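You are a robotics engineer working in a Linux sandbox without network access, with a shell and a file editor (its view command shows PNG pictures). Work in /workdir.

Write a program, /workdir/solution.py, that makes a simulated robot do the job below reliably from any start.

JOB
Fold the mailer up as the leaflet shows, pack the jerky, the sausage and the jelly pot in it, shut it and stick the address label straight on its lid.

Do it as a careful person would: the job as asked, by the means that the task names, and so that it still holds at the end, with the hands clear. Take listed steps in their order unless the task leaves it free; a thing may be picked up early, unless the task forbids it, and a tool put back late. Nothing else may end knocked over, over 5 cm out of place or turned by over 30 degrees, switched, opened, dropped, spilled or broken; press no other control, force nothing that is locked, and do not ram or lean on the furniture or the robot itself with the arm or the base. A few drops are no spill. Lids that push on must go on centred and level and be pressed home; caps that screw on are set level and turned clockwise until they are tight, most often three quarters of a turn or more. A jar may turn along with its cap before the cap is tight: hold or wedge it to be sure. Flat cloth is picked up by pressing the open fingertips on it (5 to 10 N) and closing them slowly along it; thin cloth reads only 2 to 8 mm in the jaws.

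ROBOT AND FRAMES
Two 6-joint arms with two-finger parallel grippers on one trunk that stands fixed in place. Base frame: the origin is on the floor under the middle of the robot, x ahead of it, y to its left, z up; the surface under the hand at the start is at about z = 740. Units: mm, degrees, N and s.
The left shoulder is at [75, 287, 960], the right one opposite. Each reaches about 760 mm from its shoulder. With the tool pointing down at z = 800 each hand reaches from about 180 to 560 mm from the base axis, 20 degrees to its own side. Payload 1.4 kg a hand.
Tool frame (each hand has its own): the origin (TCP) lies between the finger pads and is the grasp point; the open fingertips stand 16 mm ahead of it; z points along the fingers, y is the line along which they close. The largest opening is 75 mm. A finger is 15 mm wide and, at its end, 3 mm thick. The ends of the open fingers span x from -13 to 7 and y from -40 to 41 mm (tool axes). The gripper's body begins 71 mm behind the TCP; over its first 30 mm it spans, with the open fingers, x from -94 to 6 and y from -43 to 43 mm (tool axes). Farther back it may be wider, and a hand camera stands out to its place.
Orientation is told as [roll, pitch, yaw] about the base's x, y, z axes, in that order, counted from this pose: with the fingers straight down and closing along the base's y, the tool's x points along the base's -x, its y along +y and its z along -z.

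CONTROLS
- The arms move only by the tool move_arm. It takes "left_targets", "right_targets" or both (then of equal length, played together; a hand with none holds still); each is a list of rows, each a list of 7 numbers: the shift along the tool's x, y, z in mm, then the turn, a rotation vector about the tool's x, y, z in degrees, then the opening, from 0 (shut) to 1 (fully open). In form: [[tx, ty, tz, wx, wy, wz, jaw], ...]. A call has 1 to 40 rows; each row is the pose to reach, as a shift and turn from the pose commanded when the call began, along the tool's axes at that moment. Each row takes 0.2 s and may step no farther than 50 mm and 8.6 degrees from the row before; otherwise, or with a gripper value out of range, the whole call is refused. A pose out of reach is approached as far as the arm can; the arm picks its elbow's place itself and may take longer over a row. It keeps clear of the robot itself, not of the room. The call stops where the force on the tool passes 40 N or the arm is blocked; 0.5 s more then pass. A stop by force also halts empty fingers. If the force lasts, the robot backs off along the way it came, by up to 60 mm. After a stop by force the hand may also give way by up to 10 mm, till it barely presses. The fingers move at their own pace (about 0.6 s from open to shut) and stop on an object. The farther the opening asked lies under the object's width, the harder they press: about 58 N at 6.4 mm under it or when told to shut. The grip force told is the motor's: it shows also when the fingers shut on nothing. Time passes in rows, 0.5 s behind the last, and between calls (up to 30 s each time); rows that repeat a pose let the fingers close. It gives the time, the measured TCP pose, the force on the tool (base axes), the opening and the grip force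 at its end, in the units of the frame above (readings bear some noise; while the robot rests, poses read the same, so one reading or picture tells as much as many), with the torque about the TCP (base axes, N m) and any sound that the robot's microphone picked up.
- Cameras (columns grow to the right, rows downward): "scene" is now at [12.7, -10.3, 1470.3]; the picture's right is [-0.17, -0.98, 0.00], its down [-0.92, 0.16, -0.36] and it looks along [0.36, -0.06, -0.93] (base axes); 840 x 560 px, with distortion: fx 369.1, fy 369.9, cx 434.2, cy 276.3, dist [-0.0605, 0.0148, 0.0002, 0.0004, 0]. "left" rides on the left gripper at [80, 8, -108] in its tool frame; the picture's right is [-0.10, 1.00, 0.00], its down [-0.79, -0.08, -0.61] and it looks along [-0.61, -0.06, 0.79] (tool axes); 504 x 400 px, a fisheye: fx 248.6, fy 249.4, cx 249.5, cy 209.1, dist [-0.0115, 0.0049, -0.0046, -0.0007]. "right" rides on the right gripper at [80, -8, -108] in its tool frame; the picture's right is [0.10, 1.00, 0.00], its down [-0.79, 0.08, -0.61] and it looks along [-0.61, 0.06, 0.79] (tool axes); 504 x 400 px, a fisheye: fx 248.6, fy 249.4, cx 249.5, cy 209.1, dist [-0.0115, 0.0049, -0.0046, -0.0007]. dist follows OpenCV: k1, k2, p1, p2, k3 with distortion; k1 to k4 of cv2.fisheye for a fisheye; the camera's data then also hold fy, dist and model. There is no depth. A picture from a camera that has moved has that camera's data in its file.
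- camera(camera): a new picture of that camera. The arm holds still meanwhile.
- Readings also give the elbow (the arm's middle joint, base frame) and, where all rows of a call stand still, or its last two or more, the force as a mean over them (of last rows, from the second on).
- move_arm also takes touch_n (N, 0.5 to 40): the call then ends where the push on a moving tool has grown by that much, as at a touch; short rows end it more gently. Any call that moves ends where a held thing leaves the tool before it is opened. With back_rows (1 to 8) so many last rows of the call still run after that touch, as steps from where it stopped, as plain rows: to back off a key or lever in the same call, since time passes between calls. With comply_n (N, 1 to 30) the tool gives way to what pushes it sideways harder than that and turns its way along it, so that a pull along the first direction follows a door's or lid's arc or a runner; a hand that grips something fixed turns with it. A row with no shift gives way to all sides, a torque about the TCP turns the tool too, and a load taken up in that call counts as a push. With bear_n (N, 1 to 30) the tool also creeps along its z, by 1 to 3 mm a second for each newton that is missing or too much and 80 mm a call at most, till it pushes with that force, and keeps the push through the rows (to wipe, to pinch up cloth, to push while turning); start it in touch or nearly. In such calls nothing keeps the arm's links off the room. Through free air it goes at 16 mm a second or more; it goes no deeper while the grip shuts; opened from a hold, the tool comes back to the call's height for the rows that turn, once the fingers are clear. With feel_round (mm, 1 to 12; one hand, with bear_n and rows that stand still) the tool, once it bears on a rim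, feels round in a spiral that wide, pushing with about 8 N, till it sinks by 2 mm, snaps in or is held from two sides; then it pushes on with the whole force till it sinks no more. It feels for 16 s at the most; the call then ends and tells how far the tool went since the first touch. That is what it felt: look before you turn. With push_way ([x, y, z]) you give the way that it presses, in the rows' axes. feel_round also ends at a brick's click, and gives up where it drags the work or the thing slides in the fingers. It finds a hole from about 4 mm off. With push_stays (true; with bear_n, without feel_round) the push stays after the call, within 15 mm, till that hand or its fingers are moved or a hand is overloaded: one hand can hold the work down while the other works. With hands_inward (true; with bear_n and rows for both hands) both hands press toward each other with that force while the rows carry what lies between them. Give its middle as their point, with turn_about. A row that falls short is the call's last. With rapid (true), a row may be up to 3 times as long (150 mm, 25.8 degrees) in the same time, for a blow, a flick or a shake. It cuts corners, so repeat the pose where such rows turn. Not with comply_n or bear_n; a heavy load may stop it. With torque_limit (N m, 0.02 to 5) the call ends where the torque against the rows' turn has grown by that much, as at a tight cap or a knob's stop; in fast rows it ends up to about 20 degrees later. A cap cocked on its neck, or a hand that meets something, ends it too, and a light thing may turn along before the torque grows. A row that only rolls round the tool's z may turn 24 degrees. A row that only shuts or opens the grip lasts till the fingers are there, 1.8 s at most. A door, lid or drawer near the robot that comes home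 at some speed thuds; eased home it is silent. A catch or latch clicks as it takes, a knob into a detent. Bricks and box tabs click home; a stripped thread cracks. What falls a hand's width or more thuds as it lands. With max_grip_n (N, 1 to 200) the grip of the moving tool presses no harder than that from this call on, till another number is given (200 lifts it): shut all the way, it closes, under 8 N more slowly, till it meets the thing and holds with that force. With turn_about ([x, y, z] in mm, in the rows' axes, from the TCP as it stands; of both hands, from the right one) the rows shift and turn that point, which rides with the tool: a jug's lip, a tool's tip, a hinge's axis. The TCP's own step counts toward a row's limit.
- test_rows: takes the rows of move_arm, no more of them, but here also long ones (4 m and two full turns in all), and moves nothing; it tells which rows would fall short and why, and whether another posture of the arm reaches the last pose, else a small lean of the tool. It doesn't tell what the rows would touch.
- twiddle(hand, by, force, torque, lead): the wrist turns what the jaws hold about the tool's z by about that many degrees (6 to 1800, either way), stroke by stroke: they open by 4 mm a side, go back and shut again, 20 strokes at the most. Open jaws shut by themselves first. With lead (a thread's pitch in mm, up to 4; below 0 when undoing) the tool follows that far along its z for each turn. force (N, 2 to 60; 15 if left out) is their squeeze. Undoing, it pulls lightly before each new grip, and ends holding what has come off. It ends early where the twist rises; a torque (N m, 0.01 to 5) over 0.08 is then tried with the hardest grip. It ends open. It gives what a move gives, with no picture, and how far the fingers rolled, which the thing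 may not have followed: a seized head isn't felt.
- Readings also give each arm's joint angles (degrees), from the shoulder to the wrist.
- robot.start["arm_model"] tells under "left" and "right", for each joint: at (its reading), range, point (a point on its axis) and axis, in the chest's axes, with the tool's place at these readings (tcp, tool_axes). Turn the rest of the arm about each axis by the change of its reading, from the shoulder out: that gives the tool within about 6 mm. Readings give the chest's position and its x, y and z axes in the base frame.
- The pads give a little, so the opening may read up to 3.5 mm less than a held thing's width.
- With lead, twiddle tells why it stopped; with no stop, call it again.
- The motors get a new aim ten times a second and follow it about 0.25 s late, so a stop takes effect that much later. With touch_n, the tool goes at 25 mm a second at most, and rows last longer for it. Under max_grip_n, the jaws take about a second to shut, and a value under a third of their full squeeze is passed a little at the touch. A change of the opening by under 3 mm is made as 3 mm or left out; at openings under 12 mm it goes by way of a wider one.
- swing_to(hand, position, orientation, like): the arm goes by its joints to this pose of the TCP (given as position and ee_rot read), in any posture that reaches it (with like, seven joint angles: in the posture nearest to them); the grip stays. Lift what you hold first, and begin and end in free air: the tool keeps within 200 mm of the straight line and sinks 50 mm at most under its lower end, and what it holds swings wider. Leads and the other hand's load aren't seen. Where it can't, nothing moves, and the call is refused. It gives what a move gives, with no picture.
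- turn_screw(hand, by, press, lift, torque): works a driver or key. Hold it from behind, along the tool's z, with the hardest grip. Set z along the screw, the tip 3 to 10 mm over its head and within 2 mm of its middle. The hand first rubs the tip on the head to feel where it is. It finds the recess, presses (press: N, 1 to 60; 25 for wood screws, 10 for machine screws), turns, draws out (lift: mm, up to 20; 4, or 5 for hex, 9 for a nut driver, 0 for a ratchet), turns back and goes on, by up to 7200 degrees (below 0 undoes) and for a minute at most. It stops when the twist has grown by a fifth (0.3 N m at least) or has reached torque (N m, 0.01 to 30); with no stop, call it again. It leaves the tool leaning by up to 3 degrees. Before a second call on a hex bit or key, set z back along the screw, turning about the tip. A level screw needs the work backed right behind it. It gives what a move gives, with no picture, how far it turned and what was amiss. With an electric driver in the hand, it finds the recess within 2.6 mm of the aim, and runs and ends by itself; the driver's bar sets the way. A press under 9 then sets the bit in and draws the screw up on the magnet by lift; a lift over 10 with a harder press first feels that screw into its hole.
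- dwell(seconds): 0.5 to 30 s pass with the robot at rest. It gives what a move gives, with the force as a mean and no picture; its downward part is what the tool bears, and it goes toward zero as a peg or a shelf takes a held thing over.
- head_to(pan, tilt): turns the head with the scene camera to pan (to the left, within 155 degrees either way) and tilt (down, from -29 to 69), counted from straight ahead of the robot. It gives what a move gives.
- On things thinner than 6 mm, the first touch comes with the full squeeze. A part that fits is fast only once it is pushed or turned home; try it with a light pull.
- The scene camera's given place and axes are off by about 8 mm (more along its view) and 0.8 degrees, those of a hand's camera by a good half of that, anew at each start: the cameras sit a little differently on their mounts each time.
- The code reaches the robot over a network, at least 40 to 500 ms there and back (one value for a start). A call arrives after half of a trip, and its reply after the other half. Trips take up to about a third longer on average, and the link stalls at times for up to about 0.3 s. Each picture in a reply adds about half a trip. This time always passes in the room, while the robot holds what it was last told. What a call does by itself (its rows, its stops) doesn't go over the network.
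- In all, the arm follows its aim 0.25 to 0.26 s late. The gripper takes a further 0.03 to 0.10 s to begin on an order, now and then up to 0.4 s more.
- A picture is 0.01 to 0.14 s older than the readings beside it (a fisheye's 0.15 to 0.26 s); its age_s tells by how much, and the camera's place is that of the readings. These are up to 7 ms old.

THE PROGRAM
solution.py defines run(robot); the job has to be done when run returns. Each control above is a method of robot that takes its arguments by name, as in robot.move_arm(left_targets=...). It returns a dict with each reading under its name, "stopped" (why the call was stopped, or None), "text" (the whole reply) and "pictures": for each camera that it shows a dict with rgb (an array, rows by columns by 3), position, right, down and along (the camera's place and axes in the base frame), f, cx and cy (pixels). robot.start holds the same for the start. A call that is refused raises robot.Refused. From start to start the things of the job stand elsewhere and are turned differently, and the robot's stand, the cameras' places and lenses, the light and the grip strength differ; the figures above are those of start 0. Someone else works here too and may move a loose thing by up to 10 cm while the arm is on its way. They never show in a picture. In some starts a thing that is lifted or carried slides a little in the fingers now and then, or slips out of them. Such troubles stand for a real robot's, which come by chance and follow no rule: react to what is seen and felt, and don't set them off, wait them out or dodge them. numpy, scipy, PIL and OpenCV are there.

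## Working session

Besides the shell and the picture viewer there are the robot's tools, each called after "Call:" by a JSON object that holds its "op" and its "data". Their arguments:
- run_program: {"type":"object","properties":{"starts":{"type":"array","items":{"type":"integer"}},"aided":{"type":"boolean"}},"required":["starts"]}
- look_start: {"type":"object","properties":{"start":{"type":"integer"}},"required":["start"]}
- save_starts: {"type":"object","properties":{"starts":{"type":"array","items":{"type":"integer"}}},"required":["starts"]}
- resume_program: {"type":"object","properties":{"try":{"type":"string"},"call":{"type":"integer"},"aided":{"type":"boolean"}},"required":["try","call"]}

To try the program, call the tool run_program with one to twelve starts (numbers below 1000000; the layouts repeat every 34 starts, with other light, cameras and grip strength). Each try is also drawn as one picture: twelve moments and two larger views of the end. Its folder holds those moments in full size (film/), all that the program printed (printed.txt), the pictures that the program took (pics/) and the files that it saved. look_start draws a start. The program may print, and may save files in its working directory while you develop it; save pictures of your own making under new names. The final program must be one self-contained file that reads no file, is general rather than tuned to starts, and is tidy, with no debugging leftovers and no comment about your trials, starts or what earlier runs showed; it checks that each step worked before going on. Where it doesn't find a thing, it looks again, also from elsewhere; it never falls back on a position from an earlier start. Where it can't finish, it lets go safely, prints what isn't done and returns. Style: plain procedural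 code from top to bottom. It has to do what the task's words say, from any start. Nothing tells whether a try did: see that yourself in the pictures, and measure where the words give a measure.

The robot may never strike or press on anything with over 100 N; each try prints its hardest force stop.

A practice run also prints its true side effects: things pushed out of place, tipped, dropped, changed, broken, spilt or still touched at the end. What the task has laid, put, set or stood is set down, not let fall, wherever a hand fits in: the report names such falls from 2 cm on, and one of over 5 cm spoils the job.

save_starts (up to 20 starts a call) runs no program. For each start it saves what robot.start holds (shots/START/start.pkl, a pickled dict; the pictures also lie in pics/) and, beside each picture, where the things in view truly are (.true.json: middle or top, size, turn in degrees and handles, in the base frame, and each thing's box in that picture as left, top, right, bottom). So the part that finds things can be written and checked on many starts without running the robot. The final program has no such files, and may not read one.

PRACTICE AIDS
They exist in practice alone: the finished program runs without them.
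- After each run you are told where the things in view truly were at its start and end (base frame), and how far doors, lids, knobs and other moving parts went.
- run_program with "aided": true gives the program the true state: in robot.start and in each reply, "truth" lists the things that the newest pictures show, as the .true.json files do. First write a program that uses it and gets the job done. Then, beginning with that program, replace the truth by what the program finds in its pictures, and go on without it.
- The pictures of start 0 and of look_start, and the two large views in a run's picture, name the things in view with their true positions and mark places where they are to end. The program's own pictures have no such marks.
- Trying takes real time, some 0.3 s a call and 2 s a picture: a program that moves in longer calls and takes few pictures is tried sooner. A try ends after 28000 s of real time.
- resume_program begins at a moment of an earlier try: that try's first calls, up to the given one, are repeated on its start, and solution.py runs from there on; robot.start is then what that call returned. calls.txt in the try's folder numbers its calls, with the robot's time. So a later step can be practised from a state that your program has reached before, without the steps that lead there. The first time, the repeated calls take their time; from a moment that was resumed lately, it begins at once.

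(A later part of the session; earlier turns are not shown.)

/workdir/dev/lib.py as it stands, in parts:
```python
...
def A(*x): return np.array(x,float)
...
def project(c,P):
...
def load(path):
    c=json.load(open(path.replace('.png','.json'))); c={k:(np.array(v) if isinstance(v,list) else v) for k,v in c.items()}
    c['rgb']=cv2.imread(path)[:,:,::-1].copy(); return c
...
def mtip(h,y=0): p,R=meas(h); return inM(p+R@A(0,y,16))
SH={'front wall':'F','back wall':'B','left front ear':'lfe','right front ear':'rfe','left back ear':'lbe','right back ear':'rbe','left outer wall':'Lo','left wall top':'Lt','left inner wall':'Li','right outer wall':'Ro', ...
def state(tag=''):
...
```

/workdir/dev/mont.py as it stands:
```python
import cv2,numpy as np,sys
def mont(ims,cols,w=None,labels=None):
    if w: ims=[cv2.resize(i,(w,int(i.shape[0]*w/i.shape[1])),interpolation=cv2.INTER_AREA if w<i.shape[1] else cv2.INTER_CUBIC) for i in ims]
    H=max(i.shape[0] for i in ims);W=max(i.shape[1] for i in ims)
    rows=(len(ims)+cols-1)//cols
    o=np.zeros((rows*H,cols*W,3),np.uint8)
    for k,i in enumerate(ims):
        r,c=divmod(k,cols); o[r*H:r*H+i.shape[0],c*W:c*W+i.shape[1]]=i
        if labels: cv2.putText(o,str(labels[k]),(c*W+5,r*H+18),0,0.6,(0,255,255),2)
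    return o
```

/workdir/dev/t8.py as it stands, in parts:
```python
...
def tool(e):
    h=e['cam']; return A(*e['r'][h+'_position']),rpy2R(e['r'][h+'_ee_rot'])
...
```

View /workdir/dev/a.png

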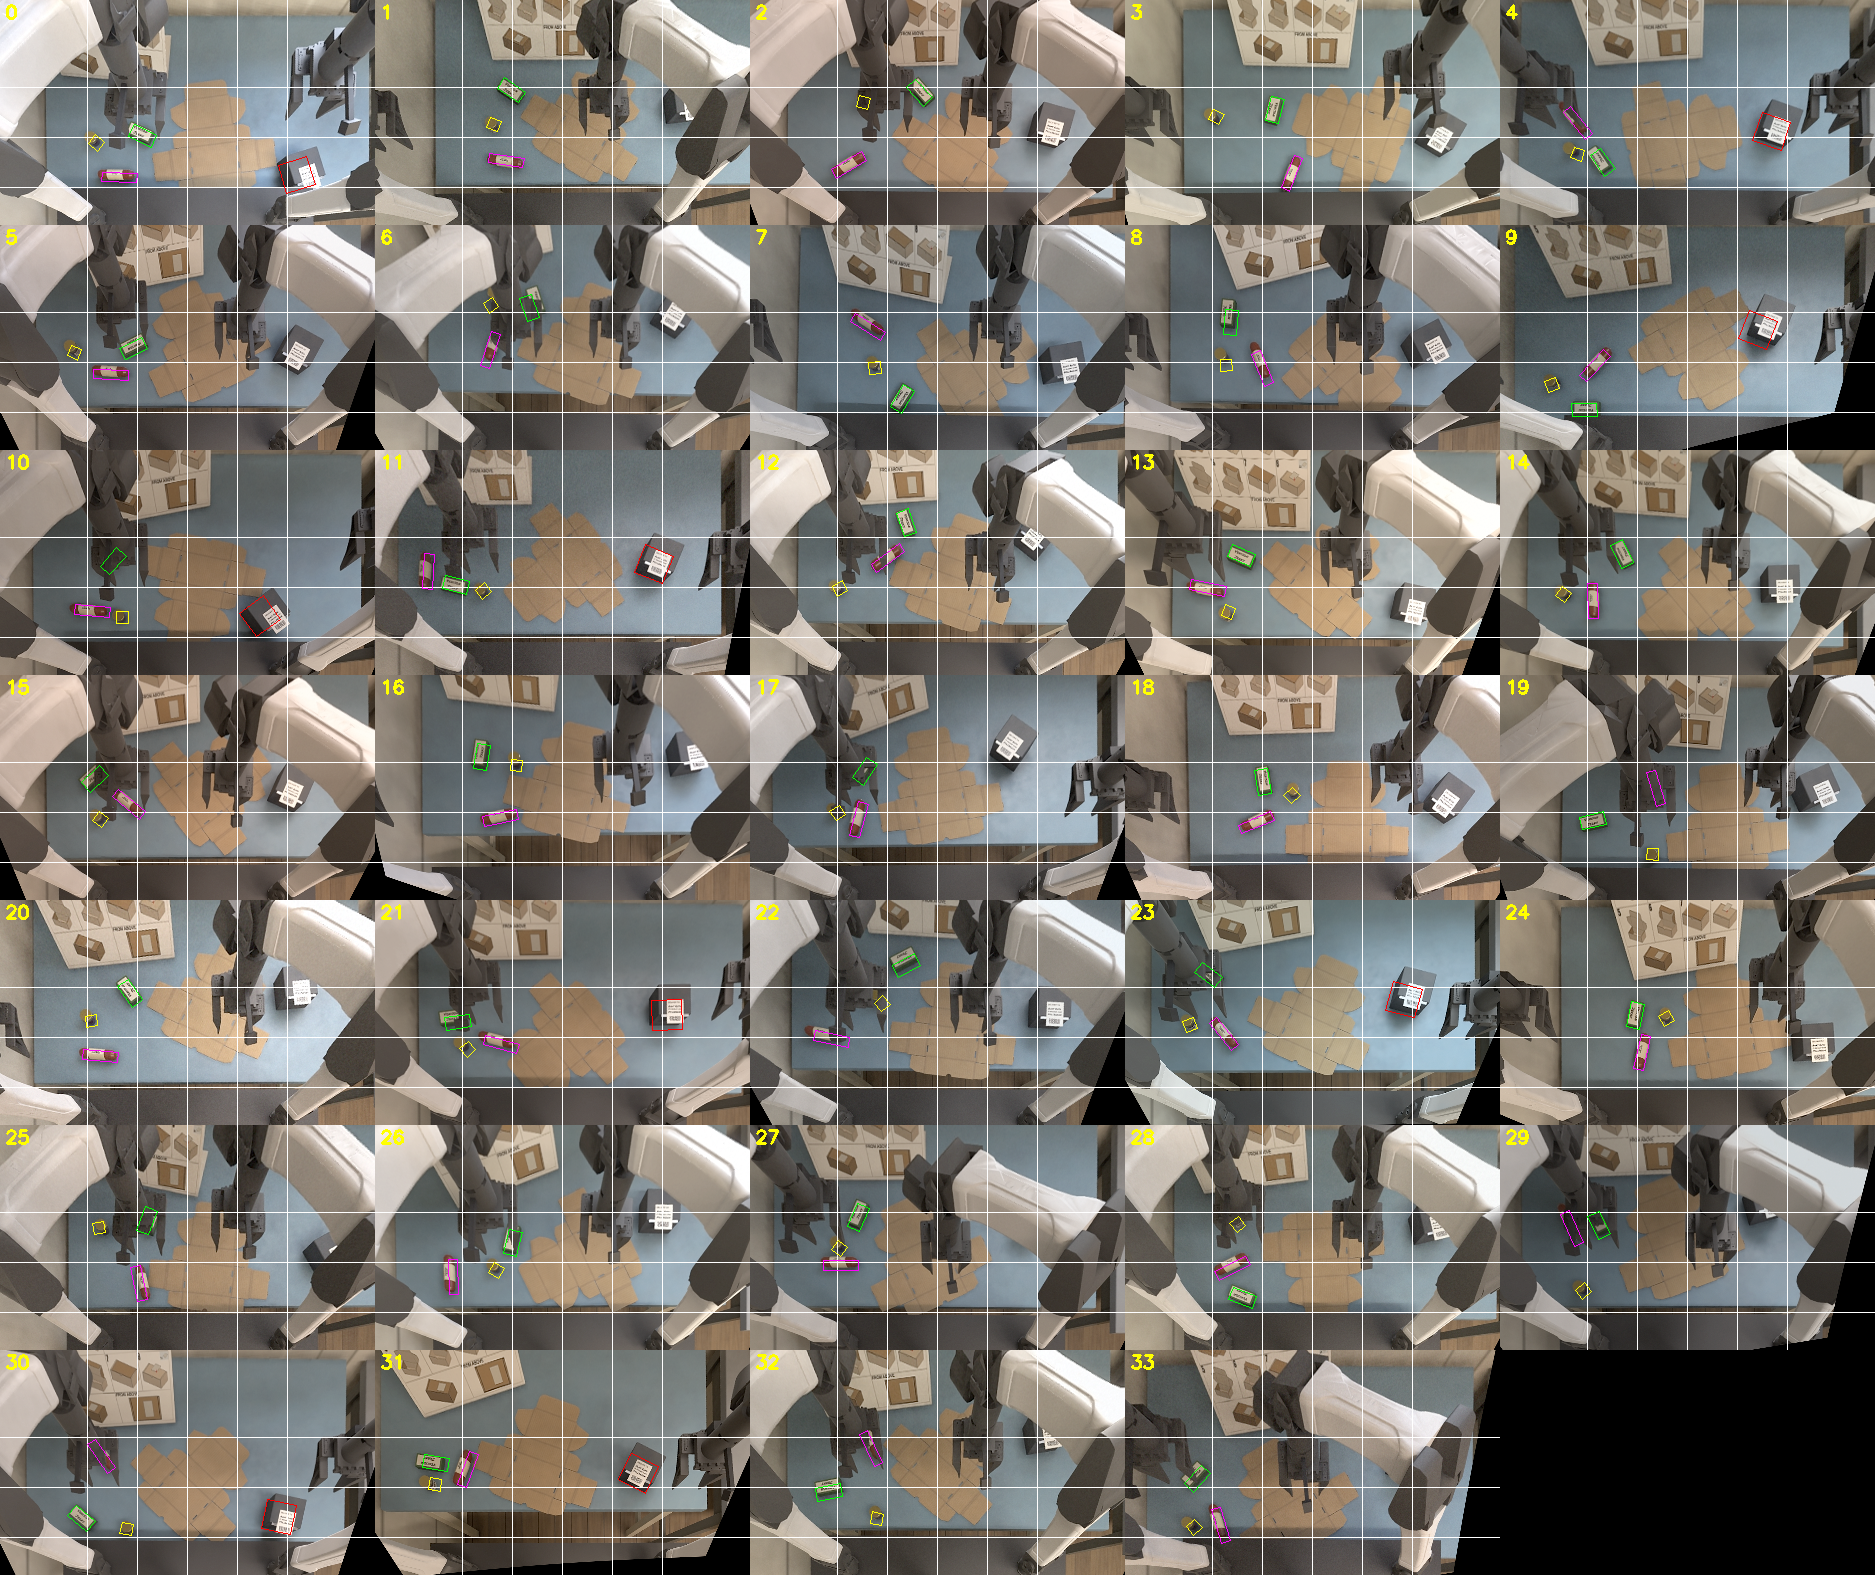

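```bash
cd /workdir; cat > dev/t10.py <<'E'
import sys; sys.path.insert(0,'/workdir/dev')
from flat import *
from mont import mont
import glob
ims=[]
for s,cn in((3,'scene'),(20,'scene'),(31,'scene'),(7,'left'),(24,'left'),(2,'left')):
    st=pickle.load(open(f'shots/{s}/start.pkl','rb')); T={}
    for f in glob.glob(f'shots/{s}/pics/*.true.json'):
        for t in json.load(open(f))['things']: T[t['name']]=t
    c=st['pictures'][cn]; im=cv2.GaussianBlur(c['rgb'].astype(np.float32),(0,0),.8)+1
    L=np.log(im[...,0]/im[...,2]); G=np.log(im[...,1])-.5*np.log(im[...,0]*im[...,2]); ok=im.sum(2)>90
    t=np.percentile(cv2.blur(L,(7,7))[ok],6); k=ok&(abs(L-t)<.06); g0=np.median(G[k]); v0=np.median(im[k][:,1])
    plot=np.full((300,300,3),255,np.uint8)
    for w in(0,1,2): cv2.line(plot,(60+w*80,0),(60+w*80,300),(200,200,200))
    for g in(-.4,-.2,0,.2,.4): cv2.line(plot,(0,int(150-g*250)),(300,int(150-g*250)),(200,200,200))
    row=[]
    for n,col in(('jerky',(0,160,0)),('sausage',(0,0,255)),('jelly pot',(255,0,0)),('address label',None)):
        if n not in T: row.append(np.zeros((300,300,3),np.uint8)); continue
        u=project(c,A(*T[n]['centre'])); r=int(np.linalg.norm(project(c,A(*T[n]['centre'])+Y*(T[n]['size'][0]*.5+25))-u)); u=u.astype(int)
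        sl=np.s_[max(0,u[1]-r):u[1]+r,max(0,u[0]-r):u[0]+r]
        if c['rgb'][sl].size==0: row.append(np.zeros((300,300,3),np.uint8)); continue
        row.append(cv2.resize((c['rgb'][sl][...,::-1]*(120/v0)).clip(0,255).astype(np.uint8),(300,300),interpolation=cv2.INTER_CUBIC))
        if col:
            for w,g in zip(((L[sl]-t)/.8).ravel(),(G[sl]-g0).ravel()): cv2.circle(plot,(int(60+w*80),int(150-g*250)),0,col)
    ims+=row+[plot]
cv2.imwrite('dev/a.png',mont(ims,5,260,['']*30))
E
python dev/t10.py
```

```text
(no output)
```

View /workdir/dev/a.png

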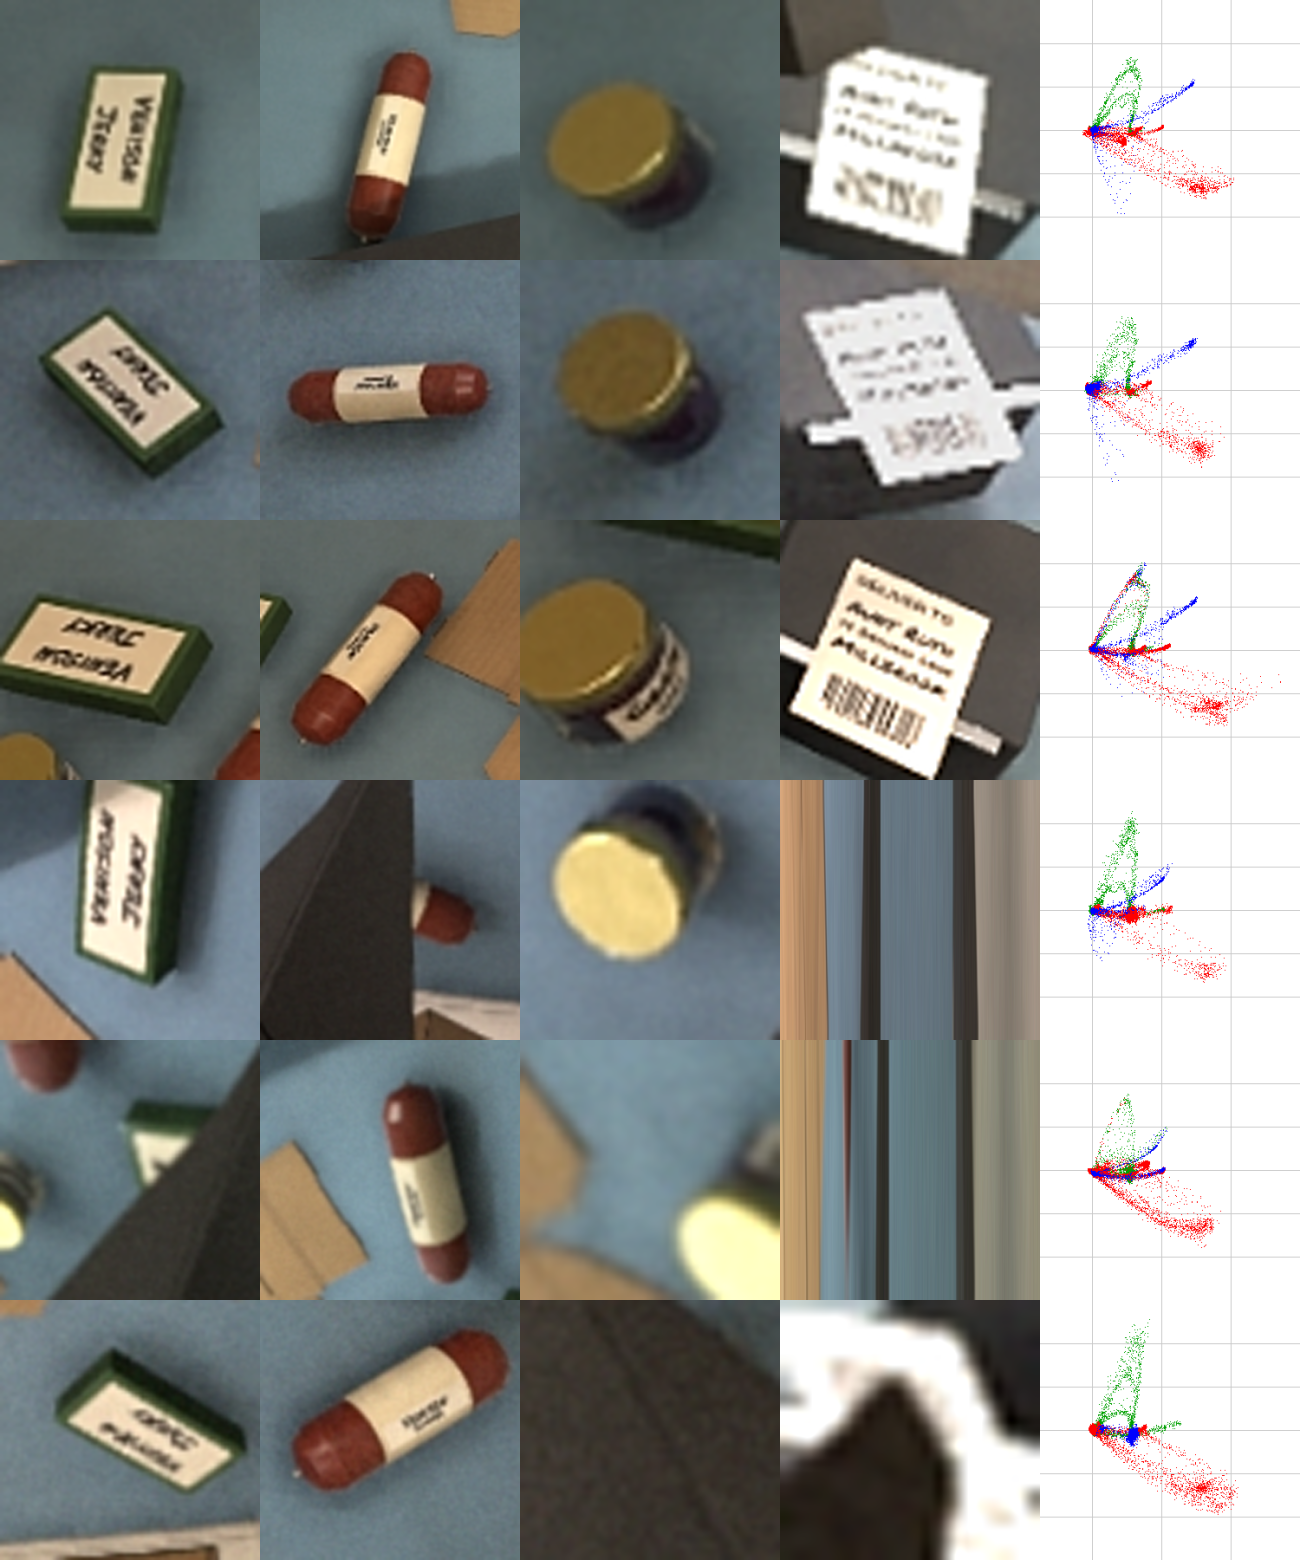

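```bash
mkdir -p /workdir/src; cd /workdir; cat > src/1_core.py <<'E'
"""Fold a mailer from its flat blank, pack three foods in it, shut it and label it.

The arms and cameras are first calibrated on the flat blank. From then on a jointed model of the
card is fitted to the pictures before and after each step. Units: mm, degrees, N.
A pose is (TCP position, tool axes as columns, jaw gap), where None keeps what is commanded.
Mailer axes: origin on the table under the middle of the floor, x to its right, y to its lid.
"""
from types import SimpleNamespace

import cv2
import numpy as np
from scipy.ndimage import map_coordinates
from scipy.spatial.transform import Rotation

S = SimpleNamespace()  # all that is known about the robot and the things
X, Y, Z = np.eye(3)
TABLE_Z = 740.0
SIDE = {'left': 1, 'right': -1}
OTHER = {'left': 'right', 'right': 'left'}


class Failure(Exception):
    """A step cannot be done."""


# ---------------------------------------------------------------- geometry

def vec(*values):
    return np.array(values, float)


def unit(v):
    return v / np.linalg.norm(v, axis=-1, keepdims=True)


def cos_sin(angle):
    return np.cos(np.radians(angle)), np.sin(np.radians(angle))


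def wrap(angle):
    return (angle + 180) % 360 - 180


def rot(axis, angle):
    x, y, z = axis
    c, s = cos_sin(angle)
    k = np.array([[0, -z, y], [z, 0, -x], [-y, x, 0]])
    return np.eye(3) + s * k + (1 - c) * k @ k


def from_turn(turn):
    return Rotation.from_rotvec(turn, degrees=True).as_matrix()


def to_turn(R):
    return Rotation.from_matrix(R).as_rotvec(degrees=True)


def frame(z, x):
    """Tool axes with the fingers along z and the camera's side toward x."""
    z = unit(z)
    x = unit(x - z * (x @ z))
    return np.column_stack([x, np.cross(z, x), z])


def tilted(way, tilt, camera_side):
    """Tool axes that point down, with the fingertips leading toward `way` by `tilt`."""
    c, s = cos_sin(tilt)
    return frame(way * s - Z * c, camera_side)


def tip(point, R, gap=None, x=0, y=0):
    """The pose that puts the spot (x, y) of the fingertips' plane at `point`."""
    return point - R @ vec(x, y, TIP[2]), R, gap


# ---------------------------------------------------------------- arms

DOWN = np.diag([-1.0, 1, -1])
TIP = vec(0, 0, 16)
OPEN = 75
LIMITS = vec([-148, 173], [-88, 118], [14, 175], [-88, 88], [2, 178], [-118, 118])
STIFFNESS = vec(80, 80, 80, 10, 10, 10)  # N m / rad
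SAG = vec(0, 1.8, 0, 3.5, 4.5, 4.5)  # unread bend of each joint per metre of the hand's lever
# An arm's errors: six joint offsets, a shift of the whole arm, shift and turn of its camera.
ARM_SPREAD = vec(1, 1, 1, 3, 3, 3, 15, 6, 5, 5, 5, 5, .5, .5, .5)


def shoulder(hand):
    return vec(60, 300 * SIDE[hand], 960)


def forward(hand, q):
    """TCP position, tool axes and Jacobian (per radian, in metres) at these joint angles."""
    s = SIDE[hand]
    links = ((-s * Z, q[0], (20, 0, 0)), (Y, q[1], (0, 0, 264)), (Y, q[2] - 90, (245, 0, 60)),
             (Y, q[3] - 90, (0, 0, -74)), (s * X, q[4] - 90, (0, 0, 0)), (s * Z, q[5], (-44, 0, -166.3)))
    p, R, points, axes = shoulder(hand), np.eye(3), [], []
    for axis, angle, link in links:
        points.append(p)
        axes.append(R @ axis)
        R = R @ rot(axis, angle)
        p = p + R @ link
    return p, R @ DOWN, np.hstack([np.cross(axes, p - points) / 1000, axes]).T


def inverse(hand, p, R):
    """Joint angles for a pose. Beyond reach the elbow comes out stretched, outside its limits."""
    s = SIDE[hand]
    d = p - R @ vec(44, 0, 166.3) - shoulder(hand)
    bearing = np.degrees(np.arctan2(d[1], d[0]))
    m = rot(Z, -bearing) @ R @ DOWN
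    pitch, roll = np.degrees(np.arctan2([m[0, 2], m[1, 0]], [m[2, 2], m[1, 1]]))
    swing = np.degrees(np.arcsin(np.clip(-m[1, 2], -1, 1)))
    wrist = vec(np.hypot(d[0], d[1]) - 20, 0, d[2]) + rot(Y, pitch) @ vec(0, 0, 74)
    upper, fore = 264, np.hypot(245, 60)
    bend = np.arccos(np.clip((wrist @ wrist - upper ** 2 - fore ** 2) / (2 * upper * fore), -1, 1))
    lift = np.degrees(np.arctan2(wrist[0], wrist[2]) - np.arctan2(fore * np.sin(bend), upper + fore * np.cos(bend)))
    elbow = np.degrees(bend + np.arctan2(60, 245))
    return vec(-s * bearing, lift, elbow, wrap(pitch - lift - elbow + 180), 90 + s * swing, s * roll)


def torques(R, jacobian, force, at):
    return jacobian.T @ np.r_[force, np.cross(R @ at / 1000, force)]


def joint_error(hand, q, errors):
    _, R, jacobian = forward(hand, q)
    return errors[:6] + SAG * torques(R, jacobian, -Z, vec(-20, 0, -90))


def true_pose(hand, q, errors):
    """Where the tool truly is when its motors read q."""
    p, R, _ = forward(hand, q + joint_error(hand, q, errors))
    return p + errors[6:9], R


def true_joints(hand, pose):
    return inverse(hand, pose[0] - S.errors[hand][6:9], pose[1])


def motor_joints(hand, pose):
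    q = true_joints(hand, pose)
    return q - joint_error(hand, q, S.errors[hand])


def margin(hand, pose):
    """How far the nearest joint stays from its limit; below zero the pose is out of reach."""
    q = true_joints(hand, pose)
    q = np.array([q, q - S.errors[hand][:6]])
    return min((q - LIMITS[:, 0]).min(), (LIMITS[:, 1] - q).min())


def read_pose(hand):
    turn = Rotation.from_euler('xyz', S.reply[hand + '_ee_rot'], degrees=True)
    return vec(*S.reply[hand + '_position']), turn.as_matrix() @ DOWN


def read_joints(hand):
    return inverse(hand, *read_pose(hand))


def jaw_gap(hand):
    return S.reply[hand + '_finger_gap']


def where(hand, at=TIP):
    """The true place of a point of the tool."""
    p, R = true_pose(hand, read_joints(hand), S.errors[hand])
    return p + R @ at


def commanded(hand):
    p, R, gap = S.command[hand]
    return *true_pose(hand, inverse(hand, p, R), S.errors[hand]), gap


def lean(hand, pose, force, at=TIP):
    """The pose to command so that the soft arm stands at `pose` and pushes with `force`."""
    q = true_joints(hand, pose)
    _, R, jacobian = forward(hand, q)
    p, R, _ = forward(hand, q + np.degrees(torques(R, jacobian, force, at) / STIFFNESS))
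    return p + S.errors[hand][6:9], R, pose[2]


def felt(hand, at=TIP):
    """The force that the tool exerts, from how far the joints trail their command."""
    q = read_joints(hand)
    _, R, jacobian = forward(hand, q)
    weight = 1 / vec(.7, 1, 1, .1, .1, .1)
    per_newton = np.column_stack([torques(R, jacobian, axis, at) for axis in (X, Y, Z)])
    load = STIFFNESS * np.radians(inverse(hand, *S.command[hand][:2]) - q)
    return np.linalg.lstsq(per_newton * weight[:, None], load * weight, rcond=None)[0]


def call(control, **arguments):
    try:
        reply = getattr(S.robot, control)(**arguments)
    except S.robot.Refused as refusal:
        raise Failure(f'{control} was refused: {refusal}') from refusal
    if 'left_position' in reply:
        S.reply = {key: value for key, value in reply.items() if key != 'pictures'}
    S.clicks += str(reply.get('heard')).count('click')
    return reply


def dwell(seconds):
    call('dwell', seconds=seconds)


def cut_into_rows(paths, step, turn):
    """Rows for the hands' paths, played together, each with the number of its way point."""
    now, rows = {hand: commanded(hand) for hand in paths}, []
    for number, goals in enumerate(zip(*paths.values())):
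        goal = {hand: [old if new is None else new for old, new in zip(now[hand], pose)]
                for hand, pose in zip(paths, goals)}
        shift = {hand: goal[hand][0] - now[hand][0] for hand in paths}
        twist = {hand: to_turn(now[hand][1].T @ goal[hand][1]) for hand in paths}
        count = int(max(max(np.linalg.norm(shift[hand]) / step, np.linalg.norm(twist[hand]) / turn)
                        for hand in paths)) + 1
        for share in np.arange(1, count + 1) / count:
            row = {}
            for hand, (p, R, gap) in now.items():
                pose = p + shift[hand] * share, R @ from_turn(twist[hand] * share)
                row[hand] = (*forward(hand, motor_joints(hand, pose))[:2], gap + (goal[hand][2] - gap) * share)
            rows.append((number, row))
        now = goal
    return rows


def send(rows, options):
    """One move_arm call; tells why it ended early, or None."""
    targets = {}
    for hand in rows[0]:
        p0, R0, _ = S.command[hand]
        targets[hand + '_targets'] = [[*(R0.T @ (p - p0)).tolist(), *to_turn(R0.T @ R).tolist(),
                                       float(np.clip(gap / OPEN, 0, 1))] for p, R, gap in (row[hand] for row in rows)]
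    reply = call('move_arm', **targets, **options)
    S.command.update(rows[-1])
    short = any('out of reach' in key for key in reply)
    for hand in SIDE if reply['stopped'] else rows[0] if short else ():
        S.command[hand] = (*read_pose(hand), S.command[hand][2])
        S.adrift.add(hand)
    return reply['stopped'] or ('out of reach' if short else None)


def move_hands(paths, step=30, turn=8, **options):
    """Take one or both hands through their way points; tells why they stopped early, or None."""
    resting = {hand: [commanded(hand)] for hand in SIDE if hand not in paths}
    for _ in range(3):
        rows, stop = cut_into_rows(paths, step, turn), None
        while rows and not stop:
            batch, rows = rows[:40], rows[40:]
            stop = send([row for _, row in batch], options)
        if stop and resting:  # a stop also takes the push off a hand that holds the card down
            send([row for _, row in cut_into_rows(resting, 10, turn)], {})
        if not stop or 'left the tool' not in stop:
            break
        # Card that slides between the jaws is reported as a lost load: go on from that row.
        reached = min(batch, key=lambda item: sum(
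            np.linalg.norm(p - S.command[hand][0]) + abs(gap - jaw_gap(hand)) for hand, (p, _, gap) in item[1].items()))
        paths = {hand: path[reached[0]:] for hand, path in paths.items()}
    return stop


def move(hand, *poses, **options):
    return move_hands({hand: list(poses)}, **options)


def jaws(hand, gap, **options):
    move(hand, (None, None, gap), **options)


def travel(hand, goal, height=0):
    """A long move, by the joints, with the fingertips no lower than at either end or than `height`."""
    start = commanded(hand)
    height = max(TABLE_Z + height, min((p + R @ TIP)[2] for p, R, _ in (start, goal)))
    q0, q1 = true_joints(hand, start), true_joints(hand, goal)
    path = []
    for q in np.linspace(q0, q1, int(np.abs(q1 - q0).max() / 6) + 2):
        p, R, _ = forward(hand, q)
        p = p + S.errors[hand][6:9]
        path.append((p + Z * max(0, height - (p + R @ TIP)[2]), R, None))
    stop = move(hand, *path, goal, step=45)
    if stop and np.linalg.norm(where(hand) - goal[0] - goal[1] @ TIP) > 25:
        raise Failure(f'the {hand} hand could not get there: {stop}')


def park(*hands):
    for hand in hands:
        travel(hand, (vec(300, 400 * SIDE[hand], 1000), DOWN, None))
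        if hand in S.adrift:  # after a stop the command is known only roughly: name it outright
            p, R, _ = S.command[hand]
            call('swing_to', hand=hand, position=p.tolist(),
                 orientation=Rotation.from_matrix(R @ DOWN).as_euler('xyz', degrees=True).tolist(),
                 like=np.insert(inverse(hand, p, R), 2, 0).tolist())
            S.adrift.discard(hand)


E
cat > src/2_vision.py <<'E'
# ---------------------------------------------------------------- pictures

def take_picture(camera):
    """A view: the camera's place and the picture's colours, measured against the table's."""
    view = SimpleNamespace(**call('camera', camera=camera)['pictures'][camera], camera=camera)
    view.eye = view.read_eye = vec(*view.position)
    view.axes = view.read_axes = np.column_stack([view.right, view.down, view.along])
    if camera in SIDE:
        p, R = read_pose(camera)
        view.q, view.gap = read_joints(camera), jaw_gap(camera)
        view.read_eye, view.read_axes = R.T @ (view.eye - p), R.T @ view.axes
    red, green, blue = cv2.split(cv2.GaussianBlur(view.rgb.astype(np.float32), (0, 0), .8) + 1)
    warmth, greenness = np.log(red / blue), np.log(green / np.sqrt(red * blue))
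    lit = red + green + blue > 90
    table_warmth = np.percentile(cv2.blur(warmth, (7, 7))[lit], 6)
    view.warmth = (warmth - table_warmth) / .8  # 0 on the table, 1 on card, about 0.4 on grey
    bare = lit & (np.abs(view.warmth) < .1)
    view.greenness = greenness - np.median(greenness[bare])
    view.light = green / np.median(green[bare])
    view.redness = red - np.exp(table_warmth) * blue  # zero on the table, in light or shade
    view.table = (view.warmth < .22) & (np.abs(view.greenness) < .08) & (view.light > .3)
    view.card = (np.abs(view.warmth - 1.1) < .35) & (np.abs(view.greenness) < .09)
    return placed(view, S.errors[camera])


def placed(view, errors):
    """The view with its camera where it truly is, given these errors of its mount and arm."""
    p, R = true_pose(view.camera, view.q, errors) if view.camera in SIDE else (np.zeros(3), np.eye(3))
    return SimpleNamespace(**{**vars(view), 'eye': p + R @ (view.read_eye + errors[-6:-3]),
                              'axes': R @ from_turn(errors[-3:]) @ view.read_axes})


def project(view, points):
    x, y, z = np.moveaxis((points - view.eye) @ view.axes, -1, 0)
    k = view.dist
    if view.model == 'fisheye':
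        r = np.hypot(x, y) + 1e-9
        angle = np.arctan2(r, z)
        a = np.minimum(angle, 1.4) ** 2
        scale = angle * (1 + a * (k[0] + a * (k[1] + a * (k[2] + a * k[3])))) / r
        u, v = x * scale, y * scale
    else:
        x, y = x / z, y / z
        a = x * x + y * y
        scale = 1 + a * (k[0] + a * (k[1] + a * k[4]))
        u = x * scale + 2 * k[2] * x * y + k[3] * (a + 2 * x * x)
        v = y * scale + 2 * k[3] * x * y + k[2] * (a + 2 * y * y)
    return np.stack([view.f * u + view.cx, view.fy * v + view.cy], -1)


def sample(image, pixels, outside=0):
    return map_coordinates(image, [pixels[..., 1], pixels[..., 0]], order=1, cval=outside)


def square(half, cell):
    """A level grid of offsets; rows run along y and columns along x."""
    line = np.arange(-round(half / cell), round(half / cell) + 1) * cell
    return np.stack([*np.meshgrid(line, line), np.zeros((len(line),) * 2)], -1)


def draw(shape, polygons):
    mask = np.zeros(shape, np.uint8)
    for polygon in polygons:
        cv2.fillPoly(mask, [np.round(polygon * 16).astype(np.int32)], 1, shift=4)
    return mask


def closed_line(corners, spacing):
    """Points along a polygon, its corners among them."""
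    corners = vec(*corners)
    return np.vstack([np.linspace(a, b, int(np.linalg.norm(b - a) / spacing) + 1, endpoint=False)
                      for a, b in zip(corners, np.roll(corners, -1, 0))])


def find_table(view):
    """Note the table's rectangle, short of the leaflet at its back."""
    ground = vec(500, 0, TABLE_Z) + square(800, 5)
    bare = sample(view.table.astype(np.float32), project(view, ground)) > .9
    bare = cv2.morphologyEx(bare.astype(np.uint8), cv2.MORPH_OPEN, np.ones((5, 5)))
    _, blobs, stats, _ = cv2.connectedComponentsWithStats(bare)
    near = (ground[..., 0] > 100) & (ground[..., 0] < 700)
    points = ground[(blobs > 0) & (stats[blobs, cv2.CC_STAT_AREA] > 1500) & near][:, :2]
    if len(points) < 4000:
        raise Failure('the table is not in sight')
    S.table = SimpleNamespace(front=np.percentile(points[:, 0], .5) + 5, back=750,
                              left=np.percentile(points[:, 1], 99.7), right=np.percentile(points[:, 1], .3))


def over_table(view):
    """The part of the picture that has the table as its background."""
    t = S.table
    rim = closed_line([(t.front, t.left, TABLE_Z), (t.back, t.left, TABLE_Z),
                       (t.back, t.right, TABLE_Z), (t.front, t.right, TABLE_Z)], 20)
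    return draw(view.table.shape, [project(view, rim)]) > 0


def match(view, layers, stencil, middle, half, turns, cell):
    """The best score, place and turn of a flat stencil laid on the level plane through `middle`."""
    reach = 85
    ground = middle + square(half + reach, cell)
    pixels = project(view, ground)
    maps = np.dstack([sample(layer.astype(np.float32), pixels) for layer in layers])
    offsets, best = square(reach, cell), (-np.inf, middle, 0)
    for turn in turns:
        along, across, _ = np.moveaxis(np.abs(offsets @ rot(Z, turn)), -1, 0)
        weights = np.dstack(stencil(along, across)).astype(np.float32)
        score = cv2.matchTemplate(maps, weights / weights.clip(0).sum(), cv2.TM_CCORR)
        row, column = np.unravel_index(score.argmax(), score.shape)
        if score.max() > best[0]:
            best = score.max(), ground[row + len(offsets) // 2, column + len(offsets) // 2], turn
    return best


def inside(distance):
    """1 within a border and 0 beyond it, with a soft step; `distance` counts outward."""
    return np.clip(.5 - distance / 2, 0, 1)


def jerky_stencil(along, across):
    box, sticker = (inside(np.maximum(along - a, across - b)) for a, b in ((50, 26), (42, 19.5)))
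    return box - 1.5 * sticker, .3 * sticker - .6 * (box - sticker)


def sausage_stencil(along, across):
    out = np.hypot(np.maximum(along - 51, 0), across) - 19
    band = inside(along - 28)
    return inside(out) * (2 - 2 * band) - inside(out - 8) * (1 - band), (2 * inside(out) - inside(out - 6)) * band * .5


def jelly_stencil(along, across):
    out = np.hypot(along, across) - 23
    return [2 * inside(out) - inside(out - 7)]


def label_stencil(along, across):
    out = np.maximum(along - 42, across - 30)
    return [2 * inside(out) - inside(out - 8) - .8 * inside(out + 7)]


# size: length, width, height; face: the height of what its stencil shows
THINGS = {
    'sausage': SimpleNamespace(size=(140, 38, 36), face=18, stencil=sausage_stencil, colours=('red', 'cream')),
    'jerky': SimpleNamespace(size=(100, 52, 20), face=20, stencil=jerky_stencil, colours=('green', 'cream')),
    'jelly pot': SimpleNamespace(size=(46, 46, 38), face=37, stencil=jelly_stencil, colours=('gold',)),
    'label': SimpleNamespace(size=(84, 60, 0), face=75, stencil=label_stencil, colours=('white',)),
}
FOODS = ('sausage', 'jerky', 'jelly pot')


def colour(view, name):
    warmth, greenness, light = view.warmth, view.greenness, view.light
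    return {'red': (warmth > .8) & (greenness < -.11),
            'green': (warmth < .85) & (greenness > .12) & (light < 1),
            'gold': (warmth > .75) & (greenness > .06) & (light > .45),
            'cream': (np.abs(warmth - .55) < .25) & (np.abs(greenness) < .12) & (light > .95),
            'white': (np.abs(warmth - .35) < .3) & (light > 1.25)}[name]


def find_thing(view, name, near, half, raised=0):
    """A food or the label within `half` of a place: its middle at table height and its turn, or None."""
    thing = THINGS[name]
    layers = [colour(view, shade) for shade in thing.colours]
    middle = vec(near[0], near[1], TABLE_Z + raised + thing.face)
    turns = [0] if name == 'jelly pot' else np.arange(-90, 90, 5)
    _, middle, turn = match(view, layers, thing.stencil, middle, half, turns, 3)
    score, middle, turn = match(view, layers, thing.stencil, middle, 6, turn + np.arange(-5, 5.1, .5), 1)
    return SimpleNamespace(place=vec(*middle[:2], TABLE_Z), turn=turn, score=score) if score > .35 else None


# ---------------------------------------------------------------- the model of the card

def card_panels():
    """name: (parent, a point of its hinge, the way it reaches out from there, its flat outline)."""
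    def mirrored(half):
        return half + [(-x, y) for x, y in half[::-1]]

    panels = {
        'floor': (None, (0, 0), (1, 0), mirrored([(100.9, -61.5), (100.9, 61.5)])),
        'front': ('floor', (0, -61.5), (0, -1), mirrored([(97.5, -61.5), (97.5, -131.3), (11, -131.3), (6, -122.5)])),
        'back': ('floor', (0, 61.5), (0, 1), mirrored([(97.5, 61.5), (97.5, 130.7)])),
        'lid': ('back', (0, 130.7), (0, 1), mirrored([(90, 130.7), (90, 250)])),
        'flap': ('lid', (0, 250), (0, 1), mirrored([(85, 250), (85, 294), (80, 305), (72, 311), (63, 313.2)])),
    }
    ear = [(97.5, 64.5), (152, 64.5), (156, 69.5), (156, 112.5), (131, 126.5), (97.5, 128.8)]
    wing = [(90, 132.5), (101, 135), (111, 139.5), (120, 146), (131, 156.5), (150, 184), (150, 221.7), (90, 244.5)]
    for side, s in (('left', -1), ('right', 1)):
        for name, parent, hinge, outline in (
                ('front ear', 'front', 97.5, [(x, -y) for x, y in ear]),
                ('back ear', 'back', 97.5, ear),
                ('wing', 'lid', 90, wing),
                ('outer', 'floor', 100.9, [(100.9, -63), (169.7, -63), (169.7, 63), (100.9, 63)]),
                ('top', side + ' outer', 169.7, [(169.7, -59), (176.6, -58.5), (176.6, 58.5), (169.7, 59)]),
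                ('inner', side + ' top', 176.6, [(176.6, -58.5), (245.5, -55.6), (245.5, 55.6), (176.6, 58.5)])):
            panels[f'{side} {name}'] = (parent, (s * hinge, 0), (s, 0), [(s * x, y) for x, y in outline])
    return panels


PANELS = card_panels()
RIMS = {name: closed_line([(x, y, 1.5) for x, y in panel[3]], 7) for name, panel in PANELS.items()}
RIM_ENDS = np.cumsum([len(rim) for rim in RIMS.values()])[:-1]
RIM_NEXT = np.concatenate([np.roll(part, -1) for part in np.split(np.arange(sum(map(len, RIMS.values()))), RIM_ENDS)])
HINGES = list(PANELS)[1:]


def card_points(box):
    """The rims of all panels and their normals; box holds x, y, yaw and each hinge's angle."""
    frames = {'floor': (rot(Z, box['yaw']), vec(box['x'], box['y'], TABLE_Z))}
    for name in HINGES:
        parent, hinge, (dx, dy), _ = PANELS[name]
        (R, p), fold, hinge = frames[parent], rot((dy, -dx, 0), box[name]), vec(*hinge, 1.5)
        frames[name] = R @ fold, p + R @ (hinge - fold @ hinge)
    return (np.vstack([RIMS[name] @ R.T + p for name, (R, p) in frames.items()]),
            np.vstack([np.tile(R[:, 2], (len(RIMS[name]), 1)) for name, (R, _) in frames.items()]))


def silhouette(view, points):
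    return draw(view.table.shape, np.split(project(view, points), RIM_ENDS))


def box_point(x, y, z):
    return vec(S.box['x'], S.box['y'], TABLE_Z) + box_way(x, y, z)


def box_way(x, y, z):
    return rot(Z, S.box['yaw']) @ vec(x, y, z)


def in_box(point):
    return (point - box_point(0, 0, 0)) @ rot(Z, S.box['yaw'])


def card_evidence(view):
    """1 where the picture shows card, -1 where it shows the table."""
    return (view.card & over_table(view)).astype(np.float32) - view.table


def best_shift(evidence, mask, reach):
    """The score of the best shift of a mask over the evidence, and that shift in pixels."""
    padded = cv2.copyMakeBorder(evidence, reach, reach, reach, reach, cv2.BORDER_CONSTANT)
    score = cv2.matchTemplate(padded, mask.astype(np.float32), cv2.TM_CCORR)
    _, best, _, shift = cv2.minMaxLoc(score)
    return best, vec(*shift) - reach


def search_box(view, turns, reach):
    """Shift and turn the whole model to where it covers the card in the scene picture best."""
    evidence, tries = card_evidence(view), []
    for turn in turns:
        box = {**S.box, 'yaw': wrap(S.box['yaw'] + turn)}
        tries.append((*best_shift(evidence, silhouette(view, card_points(box)[0]), reach), box))
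    _, shift, S.box = max(tries, key=lambda item: item[0])
    ground = box_point(0, 0, 0) + square(3 * reach, 2).reshape(-1, 3)
    miss = project(view, ground) - project(view, box_point(0, 0, 0)) - shift
    S.box['x'], S.box['y'], _ = ground[np.argmin(np.hypot(*miss.T))]


def rim_edges(view, box, reach):
    """Where the card's outline against the table is seen, within `reach` pixels of the model's.

    Gives the rim points concerned, their face (+-1.5 mm), their outward normals in the picture
    and the seen edge's coordinate along each normal.
    """
    points, normals = card_points(box)
    mask = (silhouette(view, points + 1.5 * normals) | silhouette(view, points - 1.5 * normals)).astype(np.float32)
    middles = (points + points[RIM_NEXT]) / 2
    pixels = project(view, middles)
    across = unit((project(view, points[RIM_NEXT]) - project(view, points)) @ [[0, 1], [-1, 0]] + 1e-9)
    index, outward = np.tile(np.arange(len(points)), 2), np.vstack([across, -across])
    thick = (project(view, middles + 1.5 * normals) - pixels)[index]
    face = np.sign((thick * outward).sum(1))
    pixels = pixels[index] + face[:, None] * thick
    free = sum(sample(mask, pixels + k * outward, 1) for k in (2, 4)) < .05
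    index, outward, face, pixels = index[free], outward[free], face[free], pixels[free]

    offsets = np.arange(-reach - 4, reach + 4.1, .5)
    scan = pixels[:, None] + offsets[:, None] * outward[:, None]
    warmth, redness = sample(view.warmth, scan, .5), sample(view.redness, scan)
    card_to_table = (np.minimum(warmth[:, :-14], warmth[:, 2:-12]) > .72) & \
                    (np.maximum(warmth[:, 12:-2], warmth[:, 14:]) < .27)
    fall, offsets = redness[:, 5:-9] - redness[:, 9:-5], offsets[8:-8]
    before, here, after = fall[:, :-2], fall[:, 1:-1], fall[:, 2:]
    peak = card_to_table[:, 1:-1] & (here >= before) & (here > after)
    exact = offsets + .25 * (before - after) / np.minimum(before - 2 * here + after, -1e-6)
    nearest = np.argmin(np.where(peak, np.abs(offsets), np.inf), 1)
    seen = (pixels * outward).sum(1) + exact[np.arange(len(index)), nearest]
    found = peak.any(1)
    return SimpleNamespace(index=index[found], face=1.5 * face[found], outward=outward[found], seen=seen[found])


def edge_misses(view, edges, points, normals):
    spots = (points[edges.index] + points[RIM_NEXT[edges.index]]) / 2 + edges.face[:, None] * normals[edges.index]
    return (project(view, spots) * edges.outward).sum(1) - edges.seen


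def solve(misses, x, mean, spread, scale, rounds=2):
    """Gauss-Newton steps on misses (pixels), shy of those beyond `scale`, with a prior on x."""
    for _ in range(rounds):
        miss = misses(x)
        slope = np.column_stack([misses(x + .01 * d) - miss for d in np.diag(spread)]) / .01
        weight = .25 / (1 + (miss / scale) ** 2)
        normal = slope.T @ (slope * weight[:, None]) + np.eye(len(x))
        x = x - spread * np.linalg.solve(normal, slope.T @ (weight * miss) + (x - mean) / spread)
    return x


def fit_edges(model, mean, spread, reaches):
    """Fit x, where model(x) gives a box and views, to the card's outline; gives x and the edges used."""
    x = mean
    for reach in reaches:
        box, views = model(x)
        edges = [rim_edges(view, box, reach) for view in views]

        def misses(trial):
            trial_box, trial_views = model(trial)
            card = card_points(trial_box)
            return np.concatenate([edge_misses(view, part, *card) for view, part in zip(trial_views, edges)])

        x = solve(misses, x, mean, spread, reach / 4)
    return x, edges


def fit_box(views, loose=()):
    """Bring the model in line with the views; `loose` names the hinges that may have moved far."""
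    names = ['x', 'y', 'yaw'] + HINGES
    spread = vec(10, 10, 5, *(15 if name in loose else 1 if abs(S.box[name]) < 5 else 4 for name in HINGES))
    x, edges = fit_edges(lambda x: (dict(zip(names, x)), views), vec(*(S.box[name] for name in names)),
                         spread, (10, 6, 3, 3))
    S.box = dict(zip(names, x))
    return edges


def disagreement(view):
    """The share of the card in the picture that the model does not account for, either way."""
    evidence, mask = card_evidence(view), silhouette(view, card_points(S.box)[0])
    wrong = np.where(mask > 0, evidence < 0, evidence > 0).astype(np.uint8)
    wrong = cv2.erode(wrong, np.ones((3, 3))) & cv2.dilate(mask, np.ones((41, 41)))
    return wrong.sum() / max(1, (mask * np.abs(evidence)).sum())


def scan_hinges(views, ranges):
    """Try each of these hinges through its range and keep the angle that covers the card best."""
    evidence = [card_evidence(view) for view in views]

    def score(name, angle):
        points = card_points({**S.box, name: angle})[0]
        cover = sum(cv2.sumElems(part * silhouette(view, points))[0] for view, part in zip(views, evidence))
        return cover - 2 * abs(angle - S.box[name])

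    for name, (low, high) in 2 * list(ranges.items()):
        S.box[name] = max([S.box[name], *np.arange(low, high + 1, 5.)], key=lambda angle: score(name, angle))


def look(*hands, **ranges):
    """Update the model from the scene camera and these hands' cameras.

    Each range is (expected, lowest, highest) for a hinge that was just worked on.
    """
    views = [take_picture(camera) for camera in ('scene', *hands)]
    ranges = {name.replace('_', ' '): limits for name, limits in ranges.items()}
    S.box.update({name: limits[0] for name, limits in ranges.items()})
    start = S.box.copy()
    for turns, reach in (((), 0), ((-10, -5, 0, 5, 10), 25), (range(-60, 61, 5), 90)):
        if reach:
            S.box = start.copy()
            search_box(views[0], turns, reach)
        scan_hinges(views, {name: limits[1:] for name, limits in ranges.items()})
        fit_box(views, ranges)
        if disagreement(views[0]) < .015:
            break
    return views


# ---------------------------------------------------------------- calibration

SCENE_SPREAD = vec(10, 10, 12, .8, .8, .8)
# For the left hand, mirrored for the right: fingertips, bearing and size of the tilt, camera's bearing.
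CALIBRATION_POSES = (((400, 190, 880), -90, 10, 100), ((380, 60, 870), -90, 45, 90), ((470, 110, 890), -10, 40, 100),
                     ((400, 120, 870), -90, 45, 180), ((340, 40, 900), 0, 5, 170), ((450, -60, 880), -30, 40, 200),
                     ((330, 130, 890), 160, 15, 130))


def find_blank():
    """Find the table and the flat blank, and fit the scene camera's place to its outline."""
    view = take_picture('scene')
    find_table(view)
    S.box = {'x': 400, 'y': -50, 'yaw': 0, **dict.fromkeys(HINGES, 0)}
    search_box(view, range(0, 360, 6), 170)
    search_box(view, range(-12, 13, 2), 30)

    def model(x):
        return {**S.box, 'x': x[0], 'y': x[1], 'yaw': x[2]}, [placed(view, x[3:])]

    x, (edges,) = fit_edges(model, np.r_[S.box['x'], S.box['y'], S.box['yaw'], S.errors['scene']],
                            np.r_[30, 30, 10, SCENE_SPREAD], (12, 8, 5, 3, 3))
    S.box, (view,) = model(x)
    S.errors['scene'] = x[3:]
    return (view, edges) if len(edges.seen) > 100 and disagreement(view) < .05 else None


def outline_in_hand_view(view):
    """The blank's edges in a picture whose camera is some degrees off its reading."""
    _, shift = best_shift(card_evidence(view), silhouette(view, card_points(S.box)[0]), 45)
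    guess = np.r_[0, 0, 0, view.axes @ np.degrees(vec(shift[1], -shift[0], 0) / view.f)]

    def model(x):
        return S.box, [SimpleNamespace(**{**vars(view), 'eye': view.eye + x[:3], 'axes': from_turn(x[3:]) @ view.axes})]

    return fit_edges(model, guess, vec(8, 8, 8, 3, 3, 3), (25, 15, 8, 4, 3))[1][0]


def fingertips_in(views):
    """Pairs of a corner of an open fingertip, in the tool's frame, and the pixel that shows it."""
    first, pairs = views[0], []
    for s in (1, -1):
        corner = vec(7, s * (first.gap / 2 + 1.2), TIP[2])
        expected = project(SimpleNamespace(**{**vars(first), 'eye': first.read_eye, 'axes': first.read_axes}), corner)
        pixels = expected + square(22, .25)[..., :2]
        patches = [sample(view.light, pixels) for view in views]
        shade = np.mean([patch / np.percentile(patch, 70) for patch in patches], 0)
        dark = (shade < (np.percentile(shade, 4) + np.percentile(shade, 70)) / 2).astype(np.uint8)
        blobs = cv2.connectedComponents(dark)[1]
        finger = pixels[blobs == np.bincount(blobs[-1], dark[-1]).argmax()]
        end = finger[finger[:, 1] < finger[:, 1].min() + 2]
        if np.ptp(end[:, 0]) < 9:
            pairs.append((corner, vec(end[:, 0].mean(), end[:, 1].min())))
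    return pairs


def adjust(sightings):
    """Fit the blank's place and the errors of all cameras and arms to the sightings together."""
    fingertips = {hand: fingertips_in([view for view, _ in sightings if view.camera == hand]) for hand in SIDE}

    def unpack(x):
        return {**S.box, 'x': x[0], 'y': x[1], 'yaw': x[2]}, {'scene': x[3:9], 'left': x[9:24], 'right': x[24:]}

    def misses(x):
        box, errors = unpack(x)
        card, parts = card_points(box), []
        for view, edges in sightings:
            view = placed(view, errors[view.camera])
            parts.append(edge_misses(view, edges, *card))
            if view.camera in SIDE:
                p, R = true_pose(view.camera, view.q, errors[view.camera])
                parts += [2 * (project(view, p + R @ corner) - pixel) for corner, pixel in fingertips[view.camera]]
        return np.concatenate(parts)

    mean = np.r_[S.box['x'], S.box['y'], S.box['yaw'], np.zeros(36)]
    x = np.r_[mean[:3], S.errors['scene'], np.zeros(30)]
    for scale in (100, 5, 1.5):
        x = solve(misses, x, mean, np.r_[30, 30, 10, SCENE_SPREAD, ARM_SPREAD, ARM_SPREAD], scale)
    S.box, S.errors = unpack(x)
    return np.median(np.abs(misses(x)))


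def calibrate():
    """Show the flat blank to each hand's camera from several sides."""
    for pan, tilt in ((0, 62), (-8, 66), (8, 58)):
        call('head_to', pan=pan, tilt=tilt)
        S.errors = {'scene': np.zeros(6), 'left': np.zeros(15), 'right': np.zeros(15)}
        park('left', 'right')
        sightings = [find_blank()]
        if not sightings[0]:
            continue
        for hand, s in SIDE.items():
            for point, bearing, lead, camera_side in CALIBRATION_POSES:
                R = tilted(rot(Z, s * bearing) @ X, lead, rot(Z, s * camera_side) @ X)
                travel(hand, tip(vec(1, s, 1) * point, R, OPEN))
                dwell(.5)
                view = take_picture(hand)
                sightings.append((view, outline_in_hand_view(view)))
            park(hand)
        before = box_point(0, 250, 0), box_point(0, -130, 0)
        look()
        undisturbed = np.abs(np.subtract(before, (box_point(0, 250, 0), box_point(0, -130, 0)))).max() < 3
        if undisturbed and adjust(sightings) < .8:
            return
    raise Failure('the flat blank was not found, or the cameras could not be calibrated on it')


E
cat > dev/build.py <<'E'
import glob
open('/workdir/dev/main.py','w').write(''.join(open(f).read() for f in sorted(glob.glob('/workdir/src/*.py'))).rstrip()+'\n')
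E
python dev/build.py; cat > dev/t11.py <<'E'
import sys; sys.path.insert(0,'/workdir/dev')
from main import *
import main,pickle,glob,json,time
np.set_printoptions(precision=1,suppress=True,linewidth=200)
S.errors={'scene':np.zeros(6),'left':np.zeros(15),'right':np.zeros(15)}
for h,s in SIDE.items():
    print([round(margin(h,tip(vec(1,s,1)*p,tilted(rot(Z,s*b)@X,l,rot(Z,s*c)@X)))) for p,b,l,c in CALIBRATION_POSES])
class Rb:
    Refused=KeyError
    def camera(s,camera): return s.r
S.robot=Rb(); S.clicks=0
for s in range(34):
    st=pickle.load(open(f'shots/{s}/start.pkl','rb')); T={}
    for f in glob.glob(f'shots/{s}/pics/*.true.json'):
        for t in json.load(open(f))['things']: T[t['name']]=t
    S.robot.r=st; S.errors['scene']=np.zeros(6); t0=time.time(); r=find_blank(); m=T['mailer']; t0=time.time()-t0
    v=take_picture('scene'); o=f"{s} {t0:.1f}s n{len(r[1].seen) if r else 0} d{disagreement(v):.3f} {vec(S.box['x']-m['centre'][0],S.box['y']-m['centre'][1],wrap(S.box['yaw']-m['yaw']))} T{S.table.front:.0f},{S.table.left:.0f},{S.table.right:.0f}"
    for n in THINGS:
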